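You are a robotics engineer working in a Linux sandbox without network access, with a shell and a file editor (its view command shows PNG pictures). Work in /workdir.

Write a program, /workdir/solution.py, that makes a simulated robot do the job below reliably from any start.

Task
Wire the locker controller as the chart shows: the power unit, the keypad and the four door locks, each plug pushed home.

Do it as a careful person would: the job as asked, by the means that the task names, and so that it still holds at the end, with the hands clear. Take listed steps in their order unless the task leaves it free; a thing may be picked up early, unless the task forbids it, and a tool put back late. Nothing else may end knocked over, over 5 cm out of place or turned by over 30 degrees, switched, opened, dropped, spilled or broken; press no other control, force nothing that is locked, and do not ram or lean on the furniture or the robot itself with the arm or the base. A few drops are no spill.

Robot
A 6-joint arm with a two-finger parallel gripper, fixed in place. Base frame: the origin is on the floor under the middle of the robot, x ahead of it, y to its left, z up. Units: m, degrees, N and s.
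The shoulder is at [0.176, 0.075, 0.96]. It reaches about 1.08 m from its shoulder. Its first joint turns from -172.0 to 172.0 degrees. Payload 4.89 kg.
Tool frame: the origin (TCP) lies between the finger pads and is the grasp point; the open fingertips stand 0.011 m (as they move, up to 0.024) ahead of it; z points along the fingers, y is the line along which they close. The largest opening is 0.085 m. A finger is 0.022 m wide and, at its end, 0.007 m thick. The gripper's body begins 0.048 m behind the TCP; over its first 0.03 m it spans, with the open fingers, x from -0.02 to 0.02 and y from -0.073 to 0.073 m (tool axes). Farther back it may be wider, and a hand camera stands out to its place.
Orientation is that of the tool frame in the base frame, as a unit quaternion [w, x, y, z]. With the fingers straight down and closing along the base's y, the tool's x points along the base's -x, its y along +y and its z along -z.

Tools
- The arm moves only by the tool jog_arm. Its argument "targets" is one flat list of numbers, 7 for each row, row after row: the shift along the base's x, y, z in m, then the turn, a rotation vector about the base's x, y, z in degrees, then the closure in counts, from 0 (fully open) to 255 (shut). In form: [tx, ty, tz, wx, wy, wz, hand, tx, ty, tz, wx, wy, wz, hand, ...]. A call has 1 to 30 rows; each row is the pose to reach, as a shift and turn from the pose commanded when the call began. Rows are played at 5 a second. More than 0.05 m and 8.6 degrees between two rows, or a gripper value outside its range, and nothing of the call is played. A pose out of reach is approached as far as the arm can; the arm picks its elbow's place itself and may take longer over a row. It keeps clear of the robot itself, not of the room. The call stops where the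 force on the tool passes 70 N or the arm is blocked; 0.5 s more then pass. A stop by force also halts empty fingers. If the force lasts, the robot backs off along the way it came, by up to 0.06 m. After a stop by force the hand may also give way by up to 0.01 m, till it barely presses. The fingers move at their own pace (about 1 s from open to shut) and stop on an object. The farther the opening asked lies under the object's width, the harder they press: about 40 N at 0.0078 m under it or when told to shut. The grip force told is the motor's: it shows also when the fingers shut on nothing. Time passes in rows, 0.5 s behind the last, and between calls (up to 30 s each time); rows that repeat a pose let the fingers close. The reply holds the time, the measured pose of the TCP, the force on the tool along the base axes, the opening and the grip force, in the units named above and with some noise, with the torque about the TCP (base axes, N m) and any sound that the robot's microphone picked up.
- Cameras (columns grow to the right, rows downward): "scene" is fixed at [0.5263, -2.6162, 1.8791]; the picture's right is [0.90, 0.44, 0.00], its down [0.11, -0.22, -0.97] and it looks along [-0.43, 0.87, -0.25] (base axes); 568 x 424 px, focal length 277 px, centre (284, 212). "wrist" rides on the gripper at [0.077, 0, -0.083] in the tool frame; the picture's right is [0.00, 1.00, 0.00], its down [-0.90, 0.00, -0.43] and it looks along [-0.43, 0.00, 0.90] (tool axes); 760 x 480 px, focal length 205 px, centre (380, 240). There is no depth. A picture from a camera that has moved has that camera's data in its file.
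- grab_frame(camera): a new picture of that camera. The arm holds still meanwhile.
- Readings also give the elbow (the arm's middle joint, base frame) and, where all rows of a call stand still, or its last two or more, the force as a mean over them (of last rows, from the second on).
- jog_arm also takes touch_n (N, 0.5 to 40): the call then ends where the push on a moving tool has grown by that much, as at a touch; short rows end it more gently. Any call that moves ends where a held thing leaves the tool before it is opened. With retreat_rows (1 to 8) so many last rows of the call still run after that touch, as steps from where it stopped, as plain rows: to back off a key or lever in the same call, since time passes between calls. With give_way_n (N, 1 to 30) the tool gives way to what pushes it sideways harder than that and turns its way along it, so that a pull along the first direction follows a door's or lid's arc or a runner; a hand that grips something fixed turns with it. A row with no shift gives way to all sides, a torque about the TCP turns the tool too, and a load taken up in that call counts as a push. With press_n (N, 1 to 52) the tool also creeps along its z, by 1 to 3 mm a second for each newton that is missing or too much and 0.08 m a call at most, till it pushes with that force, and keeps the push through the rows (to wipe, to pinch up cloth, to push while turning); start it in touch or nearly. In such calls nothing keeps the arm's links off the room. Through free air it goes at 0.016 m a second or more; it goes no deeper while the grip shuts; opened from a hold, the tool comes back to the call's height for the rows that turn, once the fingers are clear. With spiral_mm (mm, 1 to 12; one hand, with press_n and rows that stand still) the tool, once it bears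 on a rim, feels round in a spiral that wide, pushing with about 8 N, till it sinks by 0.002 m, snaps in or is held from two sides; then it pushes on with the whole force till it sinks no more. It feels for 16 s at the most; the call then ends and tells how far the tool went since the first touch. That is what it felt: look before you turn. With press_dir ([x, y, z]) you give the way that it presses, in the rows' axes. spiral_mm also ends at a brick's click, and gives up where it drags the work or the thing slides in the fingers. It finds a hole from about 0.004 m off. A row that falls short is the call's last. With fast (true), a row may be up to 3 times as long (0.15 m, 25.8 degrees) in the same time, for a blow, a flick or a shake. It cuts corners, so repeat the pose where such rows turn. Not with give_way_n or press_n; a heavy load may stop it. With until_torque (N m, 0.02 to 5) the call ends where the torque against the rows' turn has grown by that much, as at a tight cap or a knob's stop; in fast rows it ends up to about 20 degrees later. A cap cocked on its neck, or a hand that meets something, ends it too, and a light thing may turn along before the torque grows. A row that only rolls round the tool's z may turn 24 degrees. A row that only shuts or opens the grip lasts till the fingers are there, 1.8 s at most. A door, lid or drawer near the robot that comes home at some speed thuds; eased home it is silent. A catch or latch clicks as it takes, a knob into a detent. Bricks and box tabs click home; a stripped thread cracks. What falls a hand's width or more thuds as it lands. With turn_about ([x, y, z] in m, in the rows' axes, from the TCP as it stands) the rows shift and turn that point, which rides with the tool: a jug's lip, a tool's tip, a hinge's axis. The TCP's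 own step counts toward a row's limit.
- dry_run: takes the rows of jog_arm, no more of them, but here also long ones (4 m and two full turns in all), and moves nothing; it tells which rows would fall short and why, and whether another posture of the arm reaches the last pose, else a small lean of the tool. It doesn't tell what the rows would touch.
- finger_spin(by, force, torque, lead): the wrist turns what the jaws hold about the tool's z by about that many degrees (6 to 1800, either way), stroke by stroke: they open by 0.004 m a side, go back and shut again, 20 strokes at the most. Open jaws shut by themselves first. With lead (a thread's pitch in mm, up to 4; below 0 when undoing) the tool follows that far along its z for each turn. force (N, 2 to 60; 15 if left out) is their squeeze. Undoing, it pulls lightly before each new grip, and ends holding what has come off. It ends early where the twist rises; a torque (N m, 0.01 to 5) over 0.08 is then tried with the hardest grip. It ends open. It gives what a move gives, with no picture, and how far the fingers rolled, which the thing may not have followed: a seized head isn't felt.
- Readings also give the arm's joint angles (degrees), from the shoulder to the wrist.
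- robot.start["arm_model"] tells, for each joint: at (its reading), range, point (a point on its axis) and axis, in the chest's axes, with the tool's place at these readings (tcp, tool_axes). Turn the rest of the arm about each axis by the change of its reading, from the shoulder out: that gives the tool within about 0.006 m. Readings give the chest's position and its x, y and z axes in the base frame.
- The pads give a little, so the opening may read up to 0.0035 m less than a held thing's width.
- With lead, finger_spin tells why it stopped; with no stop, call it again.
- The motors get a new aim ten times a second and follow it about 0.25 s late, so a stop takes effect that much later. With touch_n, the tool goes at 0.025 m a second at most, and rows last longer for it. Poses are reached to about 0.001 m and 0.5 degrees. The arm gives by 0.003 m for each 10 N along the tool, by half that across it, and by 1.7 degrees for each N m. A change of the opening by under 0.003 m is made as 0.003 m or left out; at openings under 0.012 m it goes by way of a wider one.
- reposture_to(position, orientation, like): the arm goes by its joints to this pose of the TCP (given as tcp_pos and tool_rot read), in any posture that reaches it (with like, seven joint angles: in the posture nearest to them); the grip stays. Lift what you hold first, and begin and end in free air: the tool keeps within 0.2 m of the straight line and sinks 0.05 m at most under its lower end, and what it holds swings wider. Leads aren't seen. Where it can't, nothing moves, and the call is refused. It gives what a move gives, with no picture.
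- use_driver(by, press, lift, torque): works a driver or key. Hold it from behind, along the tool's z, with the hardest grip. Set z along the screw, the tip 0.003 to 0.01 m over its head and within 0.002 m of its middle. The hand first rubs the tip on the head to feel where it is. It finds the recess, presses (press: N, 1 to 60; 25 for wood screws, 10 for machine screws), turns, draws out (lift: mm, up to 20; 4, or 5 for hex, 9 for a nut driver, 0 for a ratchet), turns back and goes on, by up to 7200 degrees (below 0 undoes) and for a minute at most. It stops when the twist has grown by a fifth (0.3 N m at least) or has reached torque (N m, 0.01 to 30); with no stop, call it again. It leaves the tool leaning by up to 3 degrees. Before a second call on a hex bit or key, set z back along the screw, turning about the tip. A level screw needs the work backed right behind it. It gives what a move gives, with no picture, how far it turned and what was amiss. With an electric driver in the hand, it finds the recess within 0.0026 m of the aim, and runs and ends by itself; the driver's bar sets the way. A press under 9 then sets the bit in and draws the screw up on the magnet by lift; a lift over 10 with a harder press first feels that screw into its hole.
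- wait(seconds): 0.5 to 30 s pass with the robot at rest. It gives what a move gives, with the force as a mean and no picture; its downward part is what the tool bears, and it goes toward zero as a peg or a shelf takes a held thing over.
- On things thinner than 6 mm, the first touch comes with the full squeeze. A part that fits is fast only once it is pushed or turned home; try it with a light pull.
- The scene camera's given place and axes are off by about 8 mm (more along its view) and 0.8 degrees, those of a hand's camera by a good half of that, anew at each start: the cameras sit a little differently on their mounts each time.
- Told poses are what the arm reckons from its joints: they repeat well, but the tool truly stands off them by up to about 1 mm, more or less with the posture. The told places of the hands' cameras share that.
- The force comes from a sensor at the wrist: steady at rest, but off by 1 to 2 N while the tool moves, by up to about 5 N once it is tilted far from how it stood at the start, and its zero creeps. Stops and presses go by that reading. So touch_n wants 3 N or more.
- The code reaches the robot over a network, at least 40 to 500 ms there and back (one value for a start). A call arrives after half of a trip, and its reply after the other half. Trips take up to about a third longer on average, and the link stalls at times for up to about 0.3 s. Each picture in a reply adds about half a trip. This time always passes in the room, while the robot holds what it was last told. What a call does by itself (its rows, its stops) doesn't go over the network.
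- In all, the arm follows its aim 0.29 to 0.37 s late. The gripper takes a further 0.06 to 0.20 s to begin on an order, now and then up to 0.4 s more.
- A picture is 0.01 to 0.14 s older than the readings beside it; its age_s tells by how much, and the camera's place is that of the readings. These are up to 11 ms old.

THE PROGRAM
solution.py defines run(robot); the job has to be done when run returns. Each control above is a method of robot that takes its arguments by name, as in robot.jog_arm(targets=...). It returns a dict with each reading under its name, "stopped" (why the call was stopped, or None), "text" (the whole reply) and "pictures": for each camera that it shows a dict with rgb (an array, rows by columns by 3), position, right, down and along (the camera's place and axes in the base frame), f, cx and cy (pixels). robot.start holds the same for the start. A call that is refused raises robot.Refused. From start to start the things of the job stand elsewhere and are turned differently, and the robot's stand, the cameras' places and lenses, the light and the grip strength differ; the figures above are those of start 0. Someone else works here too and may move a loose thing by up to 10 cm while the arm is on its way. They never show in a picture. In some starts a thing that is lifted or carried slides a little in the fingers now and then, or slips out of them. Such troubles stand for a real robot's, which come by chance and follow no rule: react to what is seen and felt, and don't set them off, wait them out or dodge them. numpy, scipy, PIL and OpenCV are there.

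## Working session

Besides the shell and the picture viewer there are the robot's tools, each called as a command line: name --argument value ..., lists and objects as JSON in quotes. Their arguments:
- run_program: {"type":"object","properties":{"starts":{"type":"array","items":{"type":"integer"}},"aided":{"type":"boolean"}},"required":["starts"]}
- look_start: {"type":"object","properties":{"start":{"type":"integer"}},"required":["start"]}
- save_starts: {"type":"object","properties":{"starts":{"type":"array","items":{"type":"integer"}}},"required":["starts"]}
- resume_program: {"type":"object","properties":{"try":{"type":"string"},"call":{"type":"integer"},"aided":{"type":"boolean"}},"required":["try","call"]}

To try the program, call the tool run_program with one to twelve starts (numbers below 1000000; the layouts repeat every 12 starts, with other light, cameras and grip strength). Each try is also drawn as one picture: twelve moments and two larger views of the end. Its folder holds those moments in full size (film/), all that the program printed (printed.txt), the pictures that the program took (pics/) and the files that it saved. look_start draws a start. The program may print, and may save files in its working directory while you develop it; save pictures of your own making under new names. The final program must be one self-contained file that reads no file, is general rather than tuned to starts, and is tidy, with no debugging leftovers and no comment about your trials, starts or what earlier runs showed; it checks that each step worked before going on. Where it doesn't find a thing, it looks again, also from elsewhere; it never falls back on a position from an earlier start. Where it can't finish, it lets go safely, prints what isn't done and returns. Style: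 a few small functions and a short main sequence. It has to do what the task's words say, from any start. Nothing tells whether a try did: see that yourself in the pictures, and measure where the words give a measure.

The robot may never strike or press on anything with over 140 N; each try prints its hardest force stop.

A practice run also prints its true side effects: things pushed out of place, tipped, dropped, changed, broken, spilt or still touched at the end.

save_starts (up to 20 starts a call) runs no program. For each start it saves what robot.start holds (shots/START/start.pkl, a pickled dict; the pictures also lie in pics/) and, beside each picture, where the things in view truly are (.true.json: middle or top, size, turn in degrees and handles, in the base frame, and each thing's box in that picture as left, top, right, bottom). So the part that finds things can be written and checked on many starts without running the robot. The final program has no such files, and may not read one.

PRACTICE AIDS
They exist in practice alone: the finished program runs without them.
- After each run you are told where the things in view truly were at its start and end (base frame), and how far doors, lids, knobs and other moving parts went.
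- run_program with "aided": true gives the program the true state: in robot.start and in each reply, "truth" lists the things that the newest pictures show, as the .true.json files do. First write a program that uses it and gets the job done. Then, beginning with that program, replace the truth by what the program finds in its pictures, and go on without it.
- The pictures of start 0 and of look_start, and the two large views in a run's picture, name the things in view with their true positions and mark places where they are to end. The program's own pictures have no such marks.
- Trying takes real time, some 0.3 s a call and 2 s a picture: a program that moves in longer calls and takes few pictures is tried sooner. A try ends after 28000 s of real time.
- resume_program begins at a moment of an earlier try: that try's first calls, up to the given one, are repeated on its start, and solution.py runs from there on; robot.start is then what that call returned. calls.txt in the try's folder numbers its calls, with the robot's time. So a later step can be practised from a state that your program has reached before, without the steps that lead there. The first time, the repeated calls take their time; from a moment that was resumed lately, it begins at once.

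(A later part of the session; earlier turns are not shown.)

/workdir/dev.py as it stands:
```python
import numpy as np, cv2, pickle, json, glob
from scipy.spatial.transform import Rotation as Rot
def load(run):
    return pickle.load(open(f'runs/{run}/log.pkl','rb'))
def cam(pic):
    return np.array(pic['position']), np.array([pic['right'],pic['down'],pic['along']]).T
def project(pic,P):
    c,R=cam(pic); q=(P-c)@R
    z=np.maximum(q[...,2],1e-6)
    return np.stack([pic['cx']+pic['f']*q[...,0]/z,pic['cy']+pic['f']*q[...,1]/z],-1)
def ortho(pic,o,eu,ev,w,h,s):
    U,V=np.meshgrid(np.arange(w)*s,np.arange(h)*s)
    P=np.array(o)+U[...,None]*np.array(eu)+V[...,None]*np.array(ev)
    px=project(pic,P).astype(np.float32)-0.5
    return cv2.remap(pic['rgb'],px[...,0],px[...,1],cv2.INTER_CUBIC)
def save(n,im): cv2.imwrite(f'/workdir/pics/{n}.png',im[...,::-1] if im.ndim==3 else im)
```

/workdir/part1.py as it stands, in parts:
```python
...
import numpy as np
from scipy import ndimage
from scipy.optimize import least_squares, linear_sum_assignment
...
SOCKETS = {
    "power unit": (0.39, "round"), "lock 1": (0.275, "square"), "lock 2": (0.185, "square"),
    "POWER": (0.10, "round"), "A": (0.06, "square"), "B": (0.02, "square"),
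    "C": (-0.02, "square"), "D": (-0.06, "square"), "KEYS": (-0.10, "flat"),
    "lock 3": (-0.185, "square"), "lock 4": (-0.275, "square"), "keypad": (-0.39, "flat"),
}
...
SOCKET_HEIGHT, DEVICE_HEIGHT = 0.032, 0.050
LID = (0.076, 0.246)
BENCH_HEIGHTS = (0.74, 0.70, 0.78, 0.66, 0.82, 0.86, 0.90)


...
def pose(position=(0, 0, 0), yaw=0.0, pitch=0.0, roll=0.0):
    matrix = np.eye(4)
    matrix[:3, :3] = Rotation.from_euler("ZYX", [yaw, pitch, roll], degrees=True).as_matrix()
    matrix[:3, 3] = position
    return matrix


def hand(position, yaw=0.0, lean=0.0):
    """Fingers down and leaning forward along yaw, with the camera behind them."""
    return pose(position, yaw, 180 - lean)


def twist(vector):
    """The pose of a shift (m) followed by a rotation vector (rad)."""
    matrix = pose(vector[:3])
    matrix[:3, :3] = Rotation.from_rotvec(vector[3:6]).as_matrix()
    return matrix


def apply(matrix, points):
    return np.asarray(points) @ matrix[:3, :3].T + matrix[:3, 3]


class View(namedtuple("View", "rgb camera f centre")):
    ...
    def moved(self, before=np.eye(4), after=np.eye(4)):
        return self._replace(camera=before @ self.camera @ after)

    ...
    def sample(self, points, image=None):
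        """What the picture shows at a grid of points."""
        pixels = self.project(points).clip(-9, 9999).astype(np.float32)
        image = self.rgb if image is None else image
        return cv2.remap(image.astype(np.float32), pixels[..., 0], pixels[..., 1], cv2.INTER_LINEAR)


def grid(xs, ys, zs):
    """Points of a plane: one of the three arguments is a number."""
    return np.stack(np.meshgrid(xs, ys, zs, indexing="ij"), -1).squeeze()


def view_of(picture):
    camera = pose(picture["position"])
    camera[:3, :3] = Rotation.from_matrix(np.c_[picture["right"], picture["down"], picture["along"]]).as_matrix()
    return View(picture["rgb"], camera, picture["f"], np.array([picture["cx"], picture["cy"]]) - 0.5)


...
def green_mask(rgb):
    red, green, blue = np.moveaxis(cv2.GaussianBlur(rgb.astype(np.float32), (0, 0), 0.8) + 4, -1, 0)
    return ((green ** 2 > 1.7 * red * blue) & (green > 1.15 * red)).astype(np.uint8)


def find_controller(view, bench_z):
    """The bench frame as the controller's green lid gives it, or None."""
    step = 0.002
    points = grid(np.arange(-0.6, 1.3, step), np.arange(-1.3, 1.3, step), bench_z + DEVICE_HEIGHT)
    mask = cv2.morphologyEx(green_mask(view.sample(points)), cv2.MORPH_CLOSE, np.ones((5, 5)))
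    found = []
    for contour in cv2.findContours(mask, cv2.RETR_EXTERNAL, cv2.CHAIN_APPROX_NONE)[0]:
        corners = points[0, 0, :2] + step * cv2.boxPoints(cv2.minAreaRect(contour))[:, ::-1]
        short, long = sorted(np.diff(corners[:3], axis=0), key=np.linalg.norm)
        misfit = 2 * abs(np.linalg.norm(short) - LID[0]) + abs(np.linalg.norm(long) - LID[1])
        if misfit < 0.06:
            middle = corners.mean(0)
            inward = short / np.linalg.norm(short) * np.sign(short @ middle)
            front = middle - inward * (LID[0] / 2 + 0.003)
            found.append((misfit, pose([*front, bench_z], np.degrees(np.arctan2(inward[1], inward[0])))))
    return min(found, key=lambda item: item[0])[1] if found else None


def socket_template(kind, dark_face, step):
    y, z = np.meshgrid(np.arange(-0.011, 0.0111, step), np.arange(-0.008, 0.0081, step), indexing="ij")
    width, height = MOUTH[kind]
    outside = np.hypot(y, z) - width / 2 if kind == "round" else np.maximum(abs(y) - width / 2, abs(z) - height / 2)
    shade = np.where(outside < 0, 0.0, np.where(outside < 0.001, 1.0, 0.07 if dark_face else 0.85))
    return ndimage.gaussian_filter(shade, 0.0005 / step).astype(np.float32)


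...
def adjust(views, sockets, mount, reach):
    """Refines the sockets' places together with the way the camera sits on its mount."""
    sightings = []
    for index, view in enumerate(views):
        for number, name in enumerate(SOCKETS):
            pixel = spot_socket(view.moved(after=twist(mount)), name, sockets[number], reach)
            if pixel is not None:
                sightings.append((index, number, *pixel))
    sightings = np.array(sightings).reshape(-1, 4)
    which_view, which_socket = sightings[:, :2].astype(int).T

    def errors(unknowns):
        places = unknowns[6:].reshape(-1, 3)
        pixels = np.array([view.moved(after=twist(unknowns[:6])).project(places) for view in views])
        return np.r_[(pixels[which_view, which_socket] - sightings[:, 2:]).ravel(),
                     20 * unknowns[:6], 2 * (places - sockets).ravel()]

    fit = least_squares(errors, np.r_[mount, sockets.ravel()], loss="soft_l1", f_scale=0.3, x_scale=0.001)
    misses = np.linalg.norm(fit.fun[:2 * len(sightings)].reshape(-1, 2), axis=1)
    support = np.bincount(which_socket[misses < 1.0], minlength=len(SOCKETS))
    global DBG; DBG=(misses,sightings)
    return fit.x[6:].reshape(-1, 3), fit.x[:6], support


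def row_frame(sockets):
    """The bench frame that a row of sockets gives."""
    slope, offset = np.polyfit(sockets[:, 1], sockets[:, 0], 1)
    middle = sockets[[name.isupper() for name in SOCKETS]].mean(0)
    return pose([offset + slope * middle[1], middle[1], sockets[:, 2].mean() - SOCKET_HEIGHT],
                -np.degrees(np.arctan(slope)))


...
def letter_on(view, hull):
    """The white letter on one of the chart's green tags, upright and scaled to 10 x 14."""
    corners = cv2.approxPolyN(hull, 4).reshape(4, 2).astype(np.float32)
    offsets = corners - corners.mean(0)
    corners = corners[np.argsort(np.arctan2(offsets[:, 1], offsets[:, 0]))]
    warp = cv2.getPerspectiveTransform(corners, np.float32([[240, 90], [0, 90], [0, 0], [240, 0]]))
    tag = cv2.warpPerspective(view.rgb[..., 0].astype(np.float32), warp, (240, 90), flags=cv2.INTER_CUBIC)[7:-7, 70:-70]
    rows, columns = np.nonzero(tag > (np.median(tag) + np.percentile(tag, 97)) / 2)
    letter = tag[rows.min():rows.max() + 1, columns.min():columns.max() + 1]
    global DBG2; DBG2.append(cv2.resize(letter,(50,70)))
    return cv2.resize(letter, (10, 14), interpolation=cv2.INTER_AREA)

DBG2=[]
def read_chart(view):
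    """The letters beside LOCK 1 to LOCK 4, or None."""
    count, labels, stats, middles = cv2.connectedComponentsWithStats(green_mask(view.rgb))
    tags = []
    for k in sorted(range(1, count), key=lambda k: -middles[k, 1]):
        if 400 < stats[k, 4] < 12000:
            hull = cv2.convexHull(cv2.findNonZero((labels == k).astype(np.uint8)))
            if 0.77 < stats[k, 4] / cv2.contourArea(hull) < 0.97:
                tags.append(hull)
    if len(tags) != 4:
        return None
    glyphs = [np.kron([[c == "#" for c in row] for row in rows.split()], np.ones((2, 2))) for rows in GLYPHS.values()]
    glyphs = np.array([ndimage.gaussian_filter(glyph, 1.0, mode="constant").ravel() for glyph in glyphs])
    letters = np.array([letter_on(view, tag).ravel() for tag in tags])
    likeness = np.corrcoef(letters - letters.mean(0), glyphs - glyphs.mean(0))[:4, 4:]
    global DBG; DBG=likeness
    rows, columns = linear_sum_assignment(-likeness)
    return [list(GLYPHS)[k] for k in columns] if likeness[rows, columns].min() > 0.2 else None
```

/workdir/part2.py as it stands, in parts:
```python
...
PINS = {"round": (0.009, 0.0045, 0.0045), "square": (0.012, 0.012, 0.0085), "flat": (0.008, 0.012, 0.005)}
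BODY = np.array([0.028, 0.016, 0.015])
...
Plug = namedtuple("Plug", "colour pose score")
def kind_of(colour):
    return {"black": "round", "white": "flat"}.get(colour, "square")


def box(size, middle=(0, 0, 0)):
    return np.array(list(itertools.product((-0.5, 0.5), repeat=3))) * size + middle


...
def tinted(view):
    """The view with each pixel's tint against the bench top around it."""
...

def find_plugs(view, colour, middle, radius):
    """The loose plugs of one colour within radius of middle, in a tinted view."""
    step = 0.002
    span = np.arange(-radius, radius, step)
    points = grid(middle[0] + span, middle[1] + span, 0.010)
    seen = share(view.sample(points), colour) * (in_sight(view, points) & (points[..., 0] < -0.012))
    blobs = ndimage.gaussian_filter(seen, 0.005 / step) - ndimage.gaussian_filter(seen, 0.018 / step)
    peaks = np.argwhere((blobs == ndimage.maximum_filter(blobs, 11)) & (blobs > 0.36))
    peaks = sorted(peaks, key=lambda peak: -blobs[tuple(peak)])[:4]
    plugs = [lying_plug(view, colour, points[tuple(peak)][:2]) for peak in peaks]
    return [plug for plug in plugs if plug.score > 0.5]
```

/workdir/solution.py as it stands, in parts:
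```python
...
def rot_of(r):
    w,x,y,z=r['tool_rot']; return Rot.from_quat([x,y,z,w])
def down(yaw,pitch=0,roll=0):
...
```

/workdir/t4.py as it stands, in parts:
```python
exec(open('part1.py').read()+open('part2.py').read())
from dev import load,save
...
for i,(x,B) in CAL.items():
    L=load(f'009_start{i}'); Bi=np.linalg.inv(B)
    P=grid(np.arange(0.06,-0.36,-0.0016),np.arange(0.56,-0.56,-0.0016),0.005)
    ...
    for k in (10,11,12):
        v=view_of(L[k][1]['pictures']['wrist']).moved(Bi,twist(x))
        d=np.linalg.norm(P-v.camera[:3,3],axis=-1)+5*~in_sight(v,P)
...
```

View /workdir/pics/lay.png

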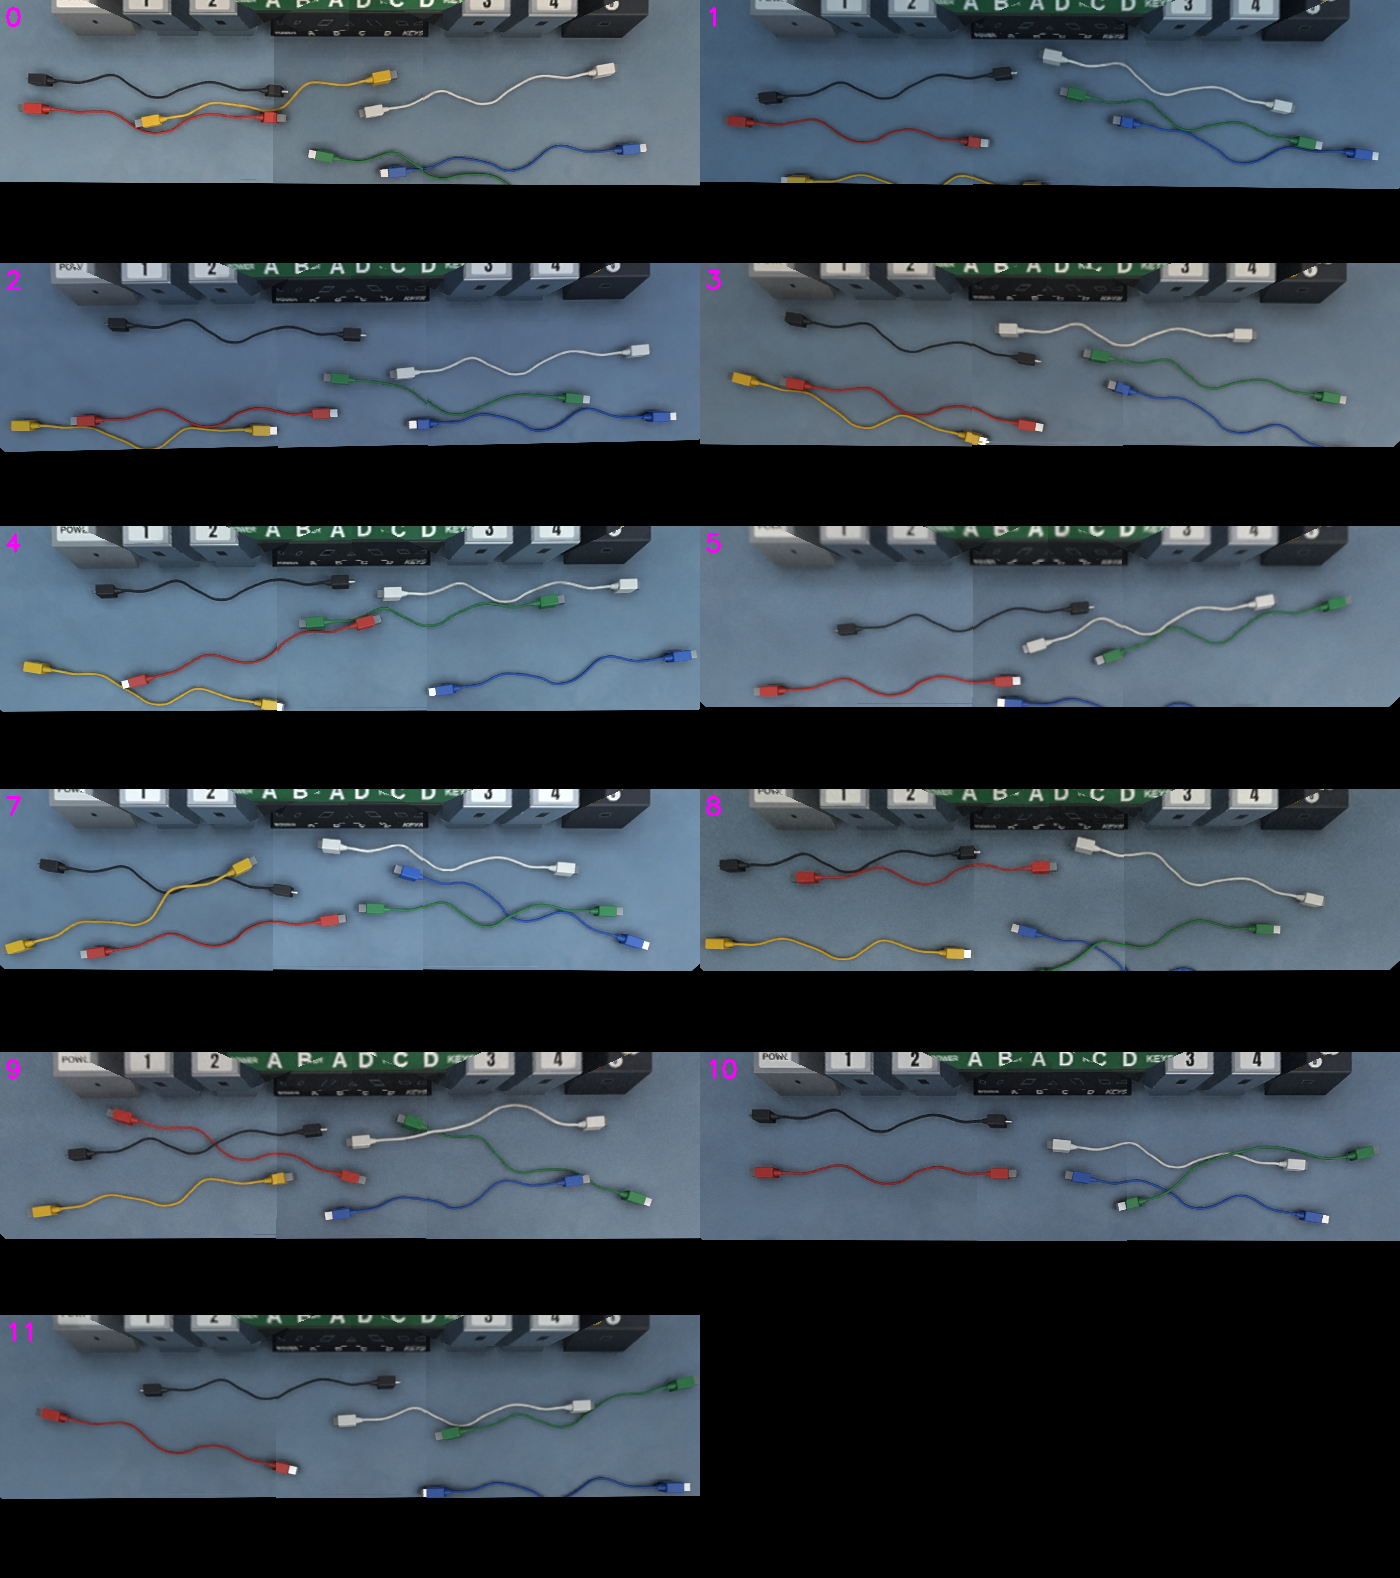

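```bash
cd /workdir && cat > t5.py <<'EOF'
src=open('part1.py').read().replace("found.append((misfit,","print(np.round([np.linalg.norm(short),np.linalg.norm(long), view.camera[2,3]-(view.camera[2,3]-bench_z-0.05)*LID[1]/np.linalg.norm(long)-0.05],4),end=' '); found.append((misfit,")
exec(src)
from dev import load,save
import pickle
CAL=pickle.load(open('cal.pkl','rb'))
for i,(x,B) in CAL.items():
    L=load(f'009_start{i}')
    for k in (0,1):
        find_controller(view_of(L[k][1]['pictures']['wrist']),0.74)
    print(np.round(x*1000,1))
EOF
python3 t5.py
```

```text
[0.0735 0.2418 0.7329] [0.0726 0.2405 0.734 ] [ 1.7  2.6 -5.9 -2.5 -0.1 -0.7]
[0.0764 0.2461 0.7401] [0.0752 0.245  0.7389] [ 2.2 -0.1 -4.5  0.5 -2.9  3.5]
[0.0753 0.2465 0.7409] [0.0754 0.2469 0.741 ] [-0.7 -0.   0.4  3.6  4.3 -5.4]
[0.075  0.2432 0.7353] [0.0747 0.2438 0.7376] [ 3.7  0.8 -1.2  1.5  0.1  6.4]
[0.075  0.2451 0.7385] [0.0757 0.245  0.7389] [-3.2 -1.9 -3.1 -3.   6.2 -5.7]
[0.0764 0.2489 0.7448] [0.0735 0.2489 0.7431] [ 3.9 -4.   4.3 -4.7 -1.1 -1.9]
[0.0778 0.2489 0.7448] [0.0764 0.2503 0.7445] [ 2.8 -0.5  5.1  3.2 -4.3  0. ]
[0.0792 0.2517 0.7494] [0.0778 0.2517 0.746 ] [ 1.  -2.3  5.7  5.2  5.2  0.8]
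[0.0768 0.2492 0.7452] [0.0758 0.248  0.7421] [-3.  -4.1 -2.1  8.9  1.  -6.8]
[0.075  0.2447 0.7377] [0.0735 0.2418 0.7355] [-3.4 -5.5 -8.6 -2.1 -0.6  5.3]
[0.0754 0.2437 0.7361] [0.0735 0.2418 0.7355] [-2.2  2.1 -3.6 -0.3  3.2 -6.6]
```

```bash
cd /workdir && python3 - <<'EOF'
s=open('part1.py').read()
a=s.index('def find_controller'); b=s.index('def socket_template')
s=s[:a]+'''def find_controller(view):
    """The bench frame as the controller's green lid gives it, or None. The lid's size tells its depth."""
    step, eye = 0.002, view.camera[:3, 3]
    points = grid(np.arange(-0.6, 1.3, step), np.arange(-1.3, 1.3, step), 0.8)
    mask = cv2.morphologyEx(green_mask(view.sample(points)), cv2.MORPH_CLOSE, np.ones((5, 5)))
    found = []
    for contour in cv2.findContours(mask, cv2.RETR_EXTERNAL, cv2.CHAIN_APPROX_NONE)[0]:
        corners = points[0, 0] + step * np.c_[cv2.boxPoints(cv2.minAreaRect(contour))[:, ::-1], np.zeros(4)]
        short, long = sorted(np.diff(corners[:3], axis=0), key=np.linalg.norm)
        scale = LID[1] / max(np.linalg.norm(long), step)
        misfit = abs(scale * np.linalg.norm(short) - LID[0])
        if 0.8 < scale < 1.25 and misfit < 0.015:
            middle = eye + scale * (corners.mean(0) - eye)
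            inward = short / np.linalg.norm(short) * np.sign(short @ middle)
            front = middle - inward * (LID[0] / 2 + 0.003) - (0, 0, DEVICE_HEIGHT)
            found.append((misfit, pose(front, heading(inward))))
    return min(found, key=lambda item: item[0])[1] if found else None


'''+s[b:]
s=s.replace('BENCH_HEIGHTS = (0.74, 0.70, 0.78, 0.66, 0.82, 0.86, 0.90)\n','')
s=s.replace('''def apply(matrix''','''def heading(vector):
    return np.degrees(np.arctan2(vector[1], vector[0]))


def apply(matrix''')
s=s.replace("    global DBG; DBG=(misses,sightings)\n","").replace("    global DBG2; DBG2.append(cv2.resize(letter,(50,70)))\n","").replace("DBG2=[]\n","\n").replace("    global DBG; DBG=likeness\n","")
s=s.replace("from scipy import ndimage","from numpy.linalg import inv, norm\nfrom scipy import ndimage").replace("np.linalg.norm","norm")
open('part1.py','w').write(s)
s=open('part2.py').read().replace("np.linalg.norm","norm"); open('part2.py','w').write(s)
EOF
cat > part3.py <<'EOF'


# ---------------------------------------------------------------- arm

SHUT, AJAR = 255, 172
FULL_STRETCH = 0.814
WRIST_RANGE = 170
GIVE = 0.0003


class Arm:
    """The robot, moved and read in the bench frame."""

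    def __init__(self, robot):
        self.robot, self.reading = robot, robot.start
        self.bench, self.mount, self.closure = np.eye(4), np.zeros(6), SHUT

    def tool(self):
        matrix = pose(self.reading["tcp_pos"])
        matrix[:3, :3] = Rotation.from_quat(np.roll(self.reading["tool_rot"], -1)).as_matrix()
        return inv(self.bench) @ matrix

    def force(self):
        return np.array(self.reading["contact_force"]) @ self.bench[:3, :3]

    def look(self):
        picture = self.robot.grab_frame(camera="wrist")["pictures"]["wrist"]
        return view_of(picture).moved(inv(self.bench), twist(self.mount))

    def posture(self, tool):
        """At this tool pose: the span from shoulder to wrist (m) and the last joint's angle."""
        tool = self.bench @ tool
        wrist = tool[:3, 3] - 0.2421 * tool[:3, 2] - (0.06, 0, 0.96)
        turn = np.arctan2(wrist[1], wrist[0]) - np.arcsin(0.134 / max(norm(wrist[:2]), 0.134))
        side = np.array([-np.sin(turn), np.cos(turn), 0])
        link = np.cross(tool[:3, 2], side)
        link /= norm(link)
        return norm(wrist - 0.134 * side - 0.1 * link), heading((tool[:3, 1] @ side, tool[:3, 1] @ link))

    def in_reach(self, tool):
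        """The pose, drawn toward the robot as far as needed."""
        inward = (inv(self.bench)[:3, 3] - tool[:3, 3]) * (1, 1, 0)
        while self.posture(tool)[0] > FULL_STRETCH:
            tool = pose(0.0005 * inward / norm(inward)) @ tool
        return tool

    def play(self, poses, **options):
        """Runs through tool poses in one call. True if nothing stopped it."""
        start = self.bench @ self.tool()
        rows = []
        for goal in self.bench @ np.array(poses):
            turn = Rotation.from_matrix(goal[:3, :3] @ start[:3, :3].T).as_rotvec(degrees=True)
            rows += [*(goal[:3, 3] - start[:3, 3]), *turn, self.closure]
        self.reading = self.robot.jog_arm(targets=[float(value) for value in rows], **options)
        if self.reading["stopped"]: log("   stopped:", self.reading["stopped"], self.force().round(1))  # DEV
        return not self.reading["stopped"]

    def move(self, goal, step=0.04, **options):
        """Goes straight to a pose, turning the way that the wrist allows."""
        start = self.tool()
        first, last = (Rotation.from_matrix((end @ hand((0, 0, 0)))[:3, :3]).as_euler("ZYX", degrees=True)
                       for end in (start, goal))
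        turn = last - first
        turn[0] += 360 * round((self.posture(start)[1] - self.posture(goal)[1] - turn[0]) / 360)
        shift = goal[:3, 3] - start[:3, 3]
        count = int(max(norm(shift) / step, abs(turn).sum() / 8)) + 1
        path = [self.in_reach(pose(start[:3, 3] + part * shift, *(first + part * turn)) @ hand((0, 0, 0)))
                for part in np.arange(1, count + 1) / count]
        return all(self.play(path[k:k + 18] + path[k:k + 18][-1:] * 2, **options) for k in range(0, count, 18))

    def settle(self, goal, **options):
        """Moves, then takes out what is left of the error."""
        for _ in range(3):
            if not self.move(goal, **options):
                return False
            if norm(self.tool()[:3, 3] - goal[:3, 3]) < 0.0005:
                break
        return True

    def shift(self, vector, **options):
        return self.move(pose(vector) @ self.tool(), **options)

    def grip(self, closure):
        """Sets the fingers and returns their opening."""
        self.closure = closure
        self.play([self.tool()] * 4)
        return self.reading["opening"]

    def relax(self, rest):
        """Gives way until the force is back at its resting value."""
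        for _ in range(5):
            load = self.force() - rest
            if norm(load) < 4:
                break
            self.play([pose(0.8 * GIVE * load * (1, 0.5, 0.5)) @ self.tool()] * 3)


def vantage(target, yaw, lean, distance):
    """The hand pose that shows target at this distance from the camera, clear of the fingers."""
    return hand(target, yaw, lean) @ pose((0.3 * distance - 0.076, 0, 0.083 - 0.954 * distance))


# ---------------------------------------------------------------- looking round

class Stuck(Exception):
    """The job can't go on."""


def find_bench(arm):
    for bearing in (0, 45, -45, 90, -90):
        arm.move(pose(yaw=bearing) @ hand((0.55, 0, 1.15), 0, 20))
        bench = find_controller(arm.look())
        if bench is not None:
            arm.move(bench @ hand((-0.05, 0, 0.26), 0, 20))
            bench = find_controller(arm.look())
        if bench is not None:
            return bench
    raise Stuck("the controller was not found")


def measure_sockets(arm):
    """Sets the bench frame and the camera's mount, and returns each socket's place."""
    sockets = np.array([(0, y, SOCKET_HEIGHT) for y, _ in SOCKETS.values()])
    views = []
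    for distance in (0.17, 0.15, 0.19):
        for y, yaw, lean in ((0, 0, 20), (0.04, -40, 35), (0, 0, 52), (-0.04, 40, 35), (0.2, 35, 35), (0.35, 35, 40),
                             (0.33, -15, 35), (0.2, -20, 40), (-0.2, 15, 40), (-0.2, -35, 35), (-0.32, -15, 45),
                             (-0.38, -45, 45)):
            arm.move(vantage((0, y, SOCKET_HEIGHT), yaw, lean, distance))
            views.append(arm.look().moved(after=inv(twist(arm.mount))))
        for reach in (0.015, 0.008, 0.003):
            sockets, arm.mount, support = adjust(views, sockets, arm.mount, reach)
        log("support", support, "mount", (arm.mount * 1000).round(1))  # DEV
        if support.min() >= 2:
            frame = row_frame(sockets)
            arm.bench = arm.bench @ frame
            log("sockets", (apply(inv(frame), sockets) * 1000).round(1).tolist(), "bench", arm.bench[:3, 3].round(4), heading(arm.bench[:, 0]))  # DEV
            return {name: np.array([0, y, SOCKET_HEIGHT]) for name, y in zip(SOCKETS, apply(inv(frame), sockets)[:, 1])}
    raise Stuck("not all sockets were found")


def study_chart(arm):
    """The controller socket of each lock. Two readings have to agree."""
    readings = []
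    for x, y, z in ((0.10, -0.10, 0.28), (0.10, -0.06, 0.26), (0.06, -0.12, 0.27), (0.04, 0.0, 0.30), (0.08, -0.18, 0.30)):
        arm.move(hand((x, y, z), 0, 55))
        letters = read_chart(arm.look())
        log("chart", letters)  # DEV
        if letters and letters in readings:
            return {f"lock {number}": letter for number, letter in enumerate(letters, 1)}
        readings.append(letters)
    raise Stuck("the chart could not be read")


def distinct(plugs):
    """The plugs, best first, each only once."""
    kept = []
    for plug in sorted(plugs, key=lambda plug: -plug.score):
        if all(plug.colour != other.colour or norm(plug.pose[:3, 3] - other.pose[:3, 3]) > 0.03 for other in kept):
            kept.append(plug)
    return kept


def scan(arm, colours, stations, x=-0.16):
    """The loose plugs that show from above these places along the bench."""
    plugs = []
    for y in stations:
        arm.move(vantage((x + 0.09, y, 0), 0, 0, 0.32))
        view = tinted(arm.look())
        plugs += [plug for colour in colours for plug in find_plugs(view, colour, (x, view.camera[1, 3]), 0.26)]
    return distinct(plugs)


# ---------------------------------------------------------------- handling

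# Points on the hand's outline in the tool frame, with the fingers ajar.
HAND_OUTLINE = np.vstack([box((0.022, 0.044, 0.034), (0, 0, 0.006)), box((0.028, 0.096, 0.01), (0, 0, -0.03)),
                          box((0.03, 0.138, 0.02), (0, 0, -0.072)), box((0.036, 0.05, 0.036), (0.08, 0, -0.088))])
CLEARANCE = 0.0045


def hold(lean):
    """The tool's pose in the frame of the plug that it holds."""
    sine, cosine = np.sin(np.radians(lean)), np.cos(np.radians(lean))
    return hand((-0.002 - 0.0185 * sine, 0, CLEARANCE - BODY[2] / 2 + 0.0235 * cosine + 0.011 * sine), 0, lean)


def seat(socket, gap=0.0):
    """A plug's pose with this gap between its body and the socket's face."""
    return pose(socket - (BODY[0] / 2 + gap, 0, 0))


def choose_lean(arm, plug, socket):
    def cost(lean):
        grasp = plug.pose @ hold(lean)
        stretch = max(arm.posture(grasp)[0], arm.posture(seat(socket, -0.008) @ hold(lean))[0])
        points = apply(grasp, HAND_OUTLINE)
        clash = np.minimum(points[:, 0] + 0.003, DEVICE_HEIGHT + 0.005 - points[:, 2]).max()
        return 10 * max(clash, 0) + max(stretch - 0.79, 0) + 1e-5 * abs(lean - 10)
    return min(range(0, 51, 2), key=cost)


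def pick(arm, plug, socket):
    """Takes a plug from the bench. Returns the tool's pose in the plug's frame, or None."""
    arm.closure = AJAR
    for _ in range(4):
        grasp = hold(choose_lean(arm, plug, socket))
        if arm.tool()[2, 3] > 0.1:
            arm.move(pose((0, 0, 0.1)) @ plug.pose @ grasp)
        arm.move(pose((0, 0, 0.055)) @ plug.pose @ grasp)
        seen = find_plugs(tinted(arm.look()), plug.colour, plug.pose[:2, 3], 0.06, held=True)
        if not seen:
            return None
        before, plug = plug, min(seen, key=lambda other: norm(other.pose[:3, 3] - plug.pose[:3, 3]))
        log("  hover", show(plug), "moved", show_rel(inv(before.pose) @ plug.pose), "truth", true_rel(arm, plug))  # DEV
        if norm((plug.pose - before.pose)[:3, 3]) < 0.008 and plug.pose[:3, 0] @ before.pose[:3, 0] > 0.98:
            break
    log("  lean", choose_lean(arm, plug, socket), "posture", np.round(arm.posture(plug.pose @ grasp), 3))  # DEV
    arm.move(pose((0, 0, 0.025)) @ plug.pose @ grasp)
    arrived = arm.settle(plug.pose @ grasp, touch_n=8)
    width = arm.grip(SHUT) if arrived else 0
    log("  width", width, arm.force().round(1))  # DEV
    if abs(width - BODY[1]) < 0.0006:
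        arm.look()  # DEV
        return grasp
    let_go(arm)
    return None


def let_go(arm):
    arm.grip(AJAR)
    arm.shift((0, 0, 0.04), step=0.02)


def carry(arm, goal):
    """Brings the held plug over the other leads to just above a tool pose."""
    height = pose((0, 0, goal[2, 3] + 0.025 - arm.tool()[2, 3]))
    return arm.move(height @ arm.tool(), touch_n=10) and arm.move(pose((0, 0, 0.025)) @ goal, touch_n=10)


def insert(arm, colour, grasp, socket):
    pin = PINS[kind_of(colour)][0]
    if not carry(arm, seat(socket, pin + 0.015) @ grasp):
        return False
    arm.settle(seat(socket, pin + 0.004) @ grasp, touch_n=10)
    view = arm.look()
    log("  standoff", arm.reading["opening"], "truth", true_rel(arm, Plug(colour, arm.tool() @ inv(grasp), 1)), "off", show_rel(inv(seat(socket)) @ arm.tool() @ inv(grasp)), np.round(arm.posture(arm.tool()), 3))  # DEV
    rest = arm.force()
    arm.play([arm.tool()] * 5, press_n=45, spiral_mm=4, press_dir=list(arm.bench[:3, 0]))
    snapped = "snap" in arm.reading["text"].partition("heard:")[2]
    log("  pressed", snapped, show_rel(inv(seat(socket)) @ arm.tool() @ inv(grasp)), (arm.force() - rest).round(1), odd_text(arm))  # DEV
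    arm.relax(rest)
    log("  relaxed", show_rel(inv(seat(socket)) @ arm.tool() @ inv(grasp)), (arm.force() - rest).round(1))  # DEV
    if snapped:
        let_go(arm)
    return snapped


def put_down(arm, grasp):
    arm.shift((-0.03, 0, 0), touch_n=15)
    held = arm.tool() @ inv(grasp)
    arm.move(pose((min(held[0, 3], -0.09), held[1, 3], BODY[2] / 2), heading(held[:, 0])) @ grasp, touch_n=6)
    let_go(arm)


def plug_in(arm, colour, socket, plug, stations):
    for attempt in range(4):
        if plug is None:
            plugs = scan(arm, [colour], stations)
            log("  scan", [show(p) for p in plugs])  # DEV
            if not plugs:
                continue
            plug = min(plugs[:2], key=lambda other: norm(other.pose[:3, 3] - socket) - other.score)
        grasp = pick(arm, plug, socket)
        if grasp is not None:
            if insert(arm, colour, grasp, socket):
                return True
            put_down(arm, grasp)
        plug = None
    return False


def ends(plugs, colour):
    """A lead's two plugs, the left one first."""
    return sorted([plug for plug in plugs if plug.colour == colour][:2], key=lambda plug: -plug.pose[1, 3])


def wire(arm, colour, names, sockets):
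    names = sorted(names, key=lambda name: -sockets[name][1])
    middle = np.mean([sockets[name][1] for name in names])
    stations = (middle + 0.15, middle - 0.15)
    plugs = ends(scan(arm, [colour], stations), colour)
    log(colour, names, [show(p) for p in plugs])  # DEV
    if len(plugs) < 2:
        return
    first = min((0, 1), key=lambda k: norm(sockets[names[k]] - plugs[1 - k].pose[:3, 3]))
    for k, plug in ((first, plugs[first]), (1 - first, None)):
        done = plug_in(arm, colour, sockets[names[k]], plug, stations)
        log(" *", colour, names[k], done, arm.reading["clock"])  # DEV
        if not done:
            return


def run(robot):
    robot = Recorder(robot)  # DEV
    arm = Arm(robot)
    try:
        arm.bench = find_bench(arm)
        chart = study_chart(arm)
        arm.move(hand((-0.05, 0, 0.2), 0, 20))
        sockets = measure_sockets(arm)
        robot.note(bench=arm.bench, mount=arm.mount, sockets=sockets)  # DEV
        wire(arm, "black", ("power unit", "POWER"), sockets)
        wire(arm, "white", ("keypad", "KEYS"), sockets)
        for colour, lock in (("red", "lock 2"), ("green", "lock 3"), ("yellow", "lock 1"), ("blue", "lock 4")):
            wire(arm, colour, (lock, chart[lock]), sockets)
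        scan(arm, [], (0,))
    except Stuck as trouble:
        print("Not done:", trouble)
    finally:  # DEV
        robot.save()  # DEV
EOF
cat > debug.py <<'EOF'


import pickle
LOG = []
def log(*a):
    print(*a); LOG.append(" ".join(map(str, a)))
def show(p):
    return f"{p.colour}({p.pose[0,3]*1000:.0f},{p.pose[1,3]*1000:.0f},{heading(p.pose[:,0]):.0f}d s{p.score:.2f})"
def show_rel(m):
    e = Rotation.from_matrix(m[:3, :3]).as_euler("ZYX", degrees=True)
    return f"[{m[0,3]*1000:.1f} {m[1,3]*1000:.1f} {m[2,3]*1000:.1f} y{e[0]:.1f} p{e[1]:.1f} r{e[2]:.1f}]"
def odd_text(arm):
    skip = ("clock", "tcp_pos", "tool_rot", "contact_force", "mean force", "torque", "opening", "finger_force", "joint", "elbow", "chest")
    return " | ".join(l for l in arm.reading["text"].split("\n") if not l.startswith(skip))
def true_rel(arm, plug):
    T = [t for t in arm.robot.truth if t["name"] == plug.colour + " plug"]
    if not T: return "-"
    m = inv(arm.bench @ plug.pose)
    t = min(T, key=lambda t: norm(apply(m, t["centre"])))
    e = apply(m, t["centre"]) * 1000 - ({"black": -1, "white": -1.5}.get(plug.colour, 0.5), 0, 0)
    return f"[{e[0]:.1f} {e[1]:.1f} {e[2]:.1f} y{(t['yaw'] + 90 - heading((arm.bench @ plug.pose)[:, 0]) + 180) % 360 - 180:.0f} t{t.get('tilt', 0)}]"
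class Recorder:
    def __init__(s, robot):
        s.r, s.start, s.Refused, s.truth, s.shots, s.last, s.info, s.n = robot, robot.start, robot.Refused, [], [], robot.start, {}, 0
    def jog_arm(s, **k):
        s.n += 1; s.last = s.r.jog_arm(**k)
        if "heard" in s.last["text"]: log("   heard", s.last["text"].partition("heard:")[2][:60].split("\n")[0], "call", s.n)
        return s.last
    def wait(s, **k):
        s.n += 1; s.last = s.r.wait(**k); return s.last
    def grab_frame(s, **k):
        s.n += 1; r = s.r.grab_frame(**k); s.truth = r.get("truth", [])
        import sys
        pic = dict(r["pictures"]["wrist"]); pic["rgb"] = cv2.imencode(".png", pic["rgb"])[1]
        s.shots.append(dict(call=s.n, where=sys._getframe(2).f_code.co_name, line=len(LOG), pic=pic, truth=s.truth,
                            reading={k: v for k, v in s.last.items() if k not in ("pictures", "truth", "arm_model")}))
        return r
    def note(s, **k): s.info.update(k)
    def save(s): pickle.dump(dict(s.info, shots=s.shots, log=LOG), open("rec.pkl", "wb"))
EOF
cat > build.py <<'EOF'
import sys,re
s=''.join(open(f'/workdir/part{k}.py').read() for k in (1,2,3))
if 'final' in sys.argv:
    s=''.join(l for l in s.splitlines(True) if not l.rstrip().endswith('# DEV'))
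else:
    s+=open('/workdir/debug.py').read()
    for a in sys.argv[1:]: s+='\n'+open(a).read()
open('/workdir/solution.py','w').write(s); compile(s,'s','exec'); print(len(s.splitlines()),'lines')
EOF
python3 - <<'EOF'
s=open('/workdir/part2.py').read()
s=s.replace('def find_plugs(view, colour, middle, radius):','def find_plugs(view, colour, middle, radius, held=False):')
s=s.replace('return [plug for plug in plugs if plug.score > 0.5]','return [plug for plug in plugs if plug.score > 0.6]')
open('/workdir/part2.py','w').write(s)
EOF
python3 build.py && python3 - <<'EOF'
import pickle,numpy as np
exec(open('/workdir/solution.py').read())
class R: start=pickle.load(open('/workdir/shots/0/start.pkl','rb'))
a=Arm(R); print(a.posture(a.tool()))
a.bench=pose((0.81,0.14,0.74),45)
for y, yaw, lean in ((0, 0, 20), (0.04, -40, 35), (0, 0, 52), (-0.04, 40, 35), (0.2, 35, 35), (0.35, 35, 40),(0.33, -15, 35), (0.2, -20, 40), (-0.2, 15, 40), (-0.2, -35, 35), (-0.32, -15, 45),(-0.38, -45, 45)):
    t=vantage((0,y,0.032),yaw,lean,0.15); print(y,yaw,lean,np.round(a.posture(t),3),apply(t,HAND_OUTLINE)[:,2].min().round(3),t[:3,3].round(3))
t=vantage((-0.07,-0.4,0),0,0,0.32); print(t[:3,3],a.in_reach(t)[:3,3],apply(t,(0.076,0,-0.083)))
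for l in (0,15,30,45,50):
    t=pose((0,0,0.0075))@hold(l); print(l,apply(t,HAND_OUTLINE)[-8:,2].min(), apply(t,HAND_OUTLINE)[:8,2].min())
EOF
```

```text
711 lines
(np.float64(0.4504200237849755), np.float64(-57.217780528979986))
0 0 20 [  0.599 -48.044] 0.074 [0.009 0.    0.099]
0.04 -40 35 [ 0.498 -2.358] 0.074 [-0.007  0.046  0.099]
0 0 52 [  0.497 -54.839] 0.059 [-0.028  0.     0.093]
-0.04 40 35 [  0.661 -97.774] 0.074 [-0.007 -0.046  0.099]
0.2 35 35 [  0.488 -79.754] 0.074 [-0.007  0.195  0.099]
0.35 35 40 [  0.409 -69.245] 0.073 [-0.012  0.341  0.098]
0.33 -15 35 [ 0.39  -6.787] 0.074 [-0.009  0.332  0.099]
0.2 -20 40 [  0.404 -12.409] 0.073 [-0.014  0.205  0.098]
-0.2 15 40 [  0.712 -79.777] 0.073 [-0.014 -0.204  0.098]
-0.2 -35 35 [  0.651 -19.11 ] 0.074 [-0.007 -0.195  0.099]
-0.32 -15 45 [  0.734 -47.413] 0.072 [-0.02  -0.315  0.096]
-0.38 -45 45 [  0.754 -13.296] 0.072 [-0.015 -0.365  0.096]
[-0.09    -0.4      0.22228] [-0.14791404 -0.31301601  0.22228   ] [-0.166   -0.4      0.30528]
0 0.09799999999999998 0.005000000000000001
15 0.07229680783410854 0.004982962913144533
30 0.041973375253845015 0.0049330127018922185
45 0.009096194077712533 0.0048535533905932765
50 -0.002045225045659675 0.004821393804843269
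```

```bash
cd /workdir && sed -i 's/range(0, 51, 2)/range(0, 47, 2)/' part3.py && python3 build.py
```

```text
711 lines
```

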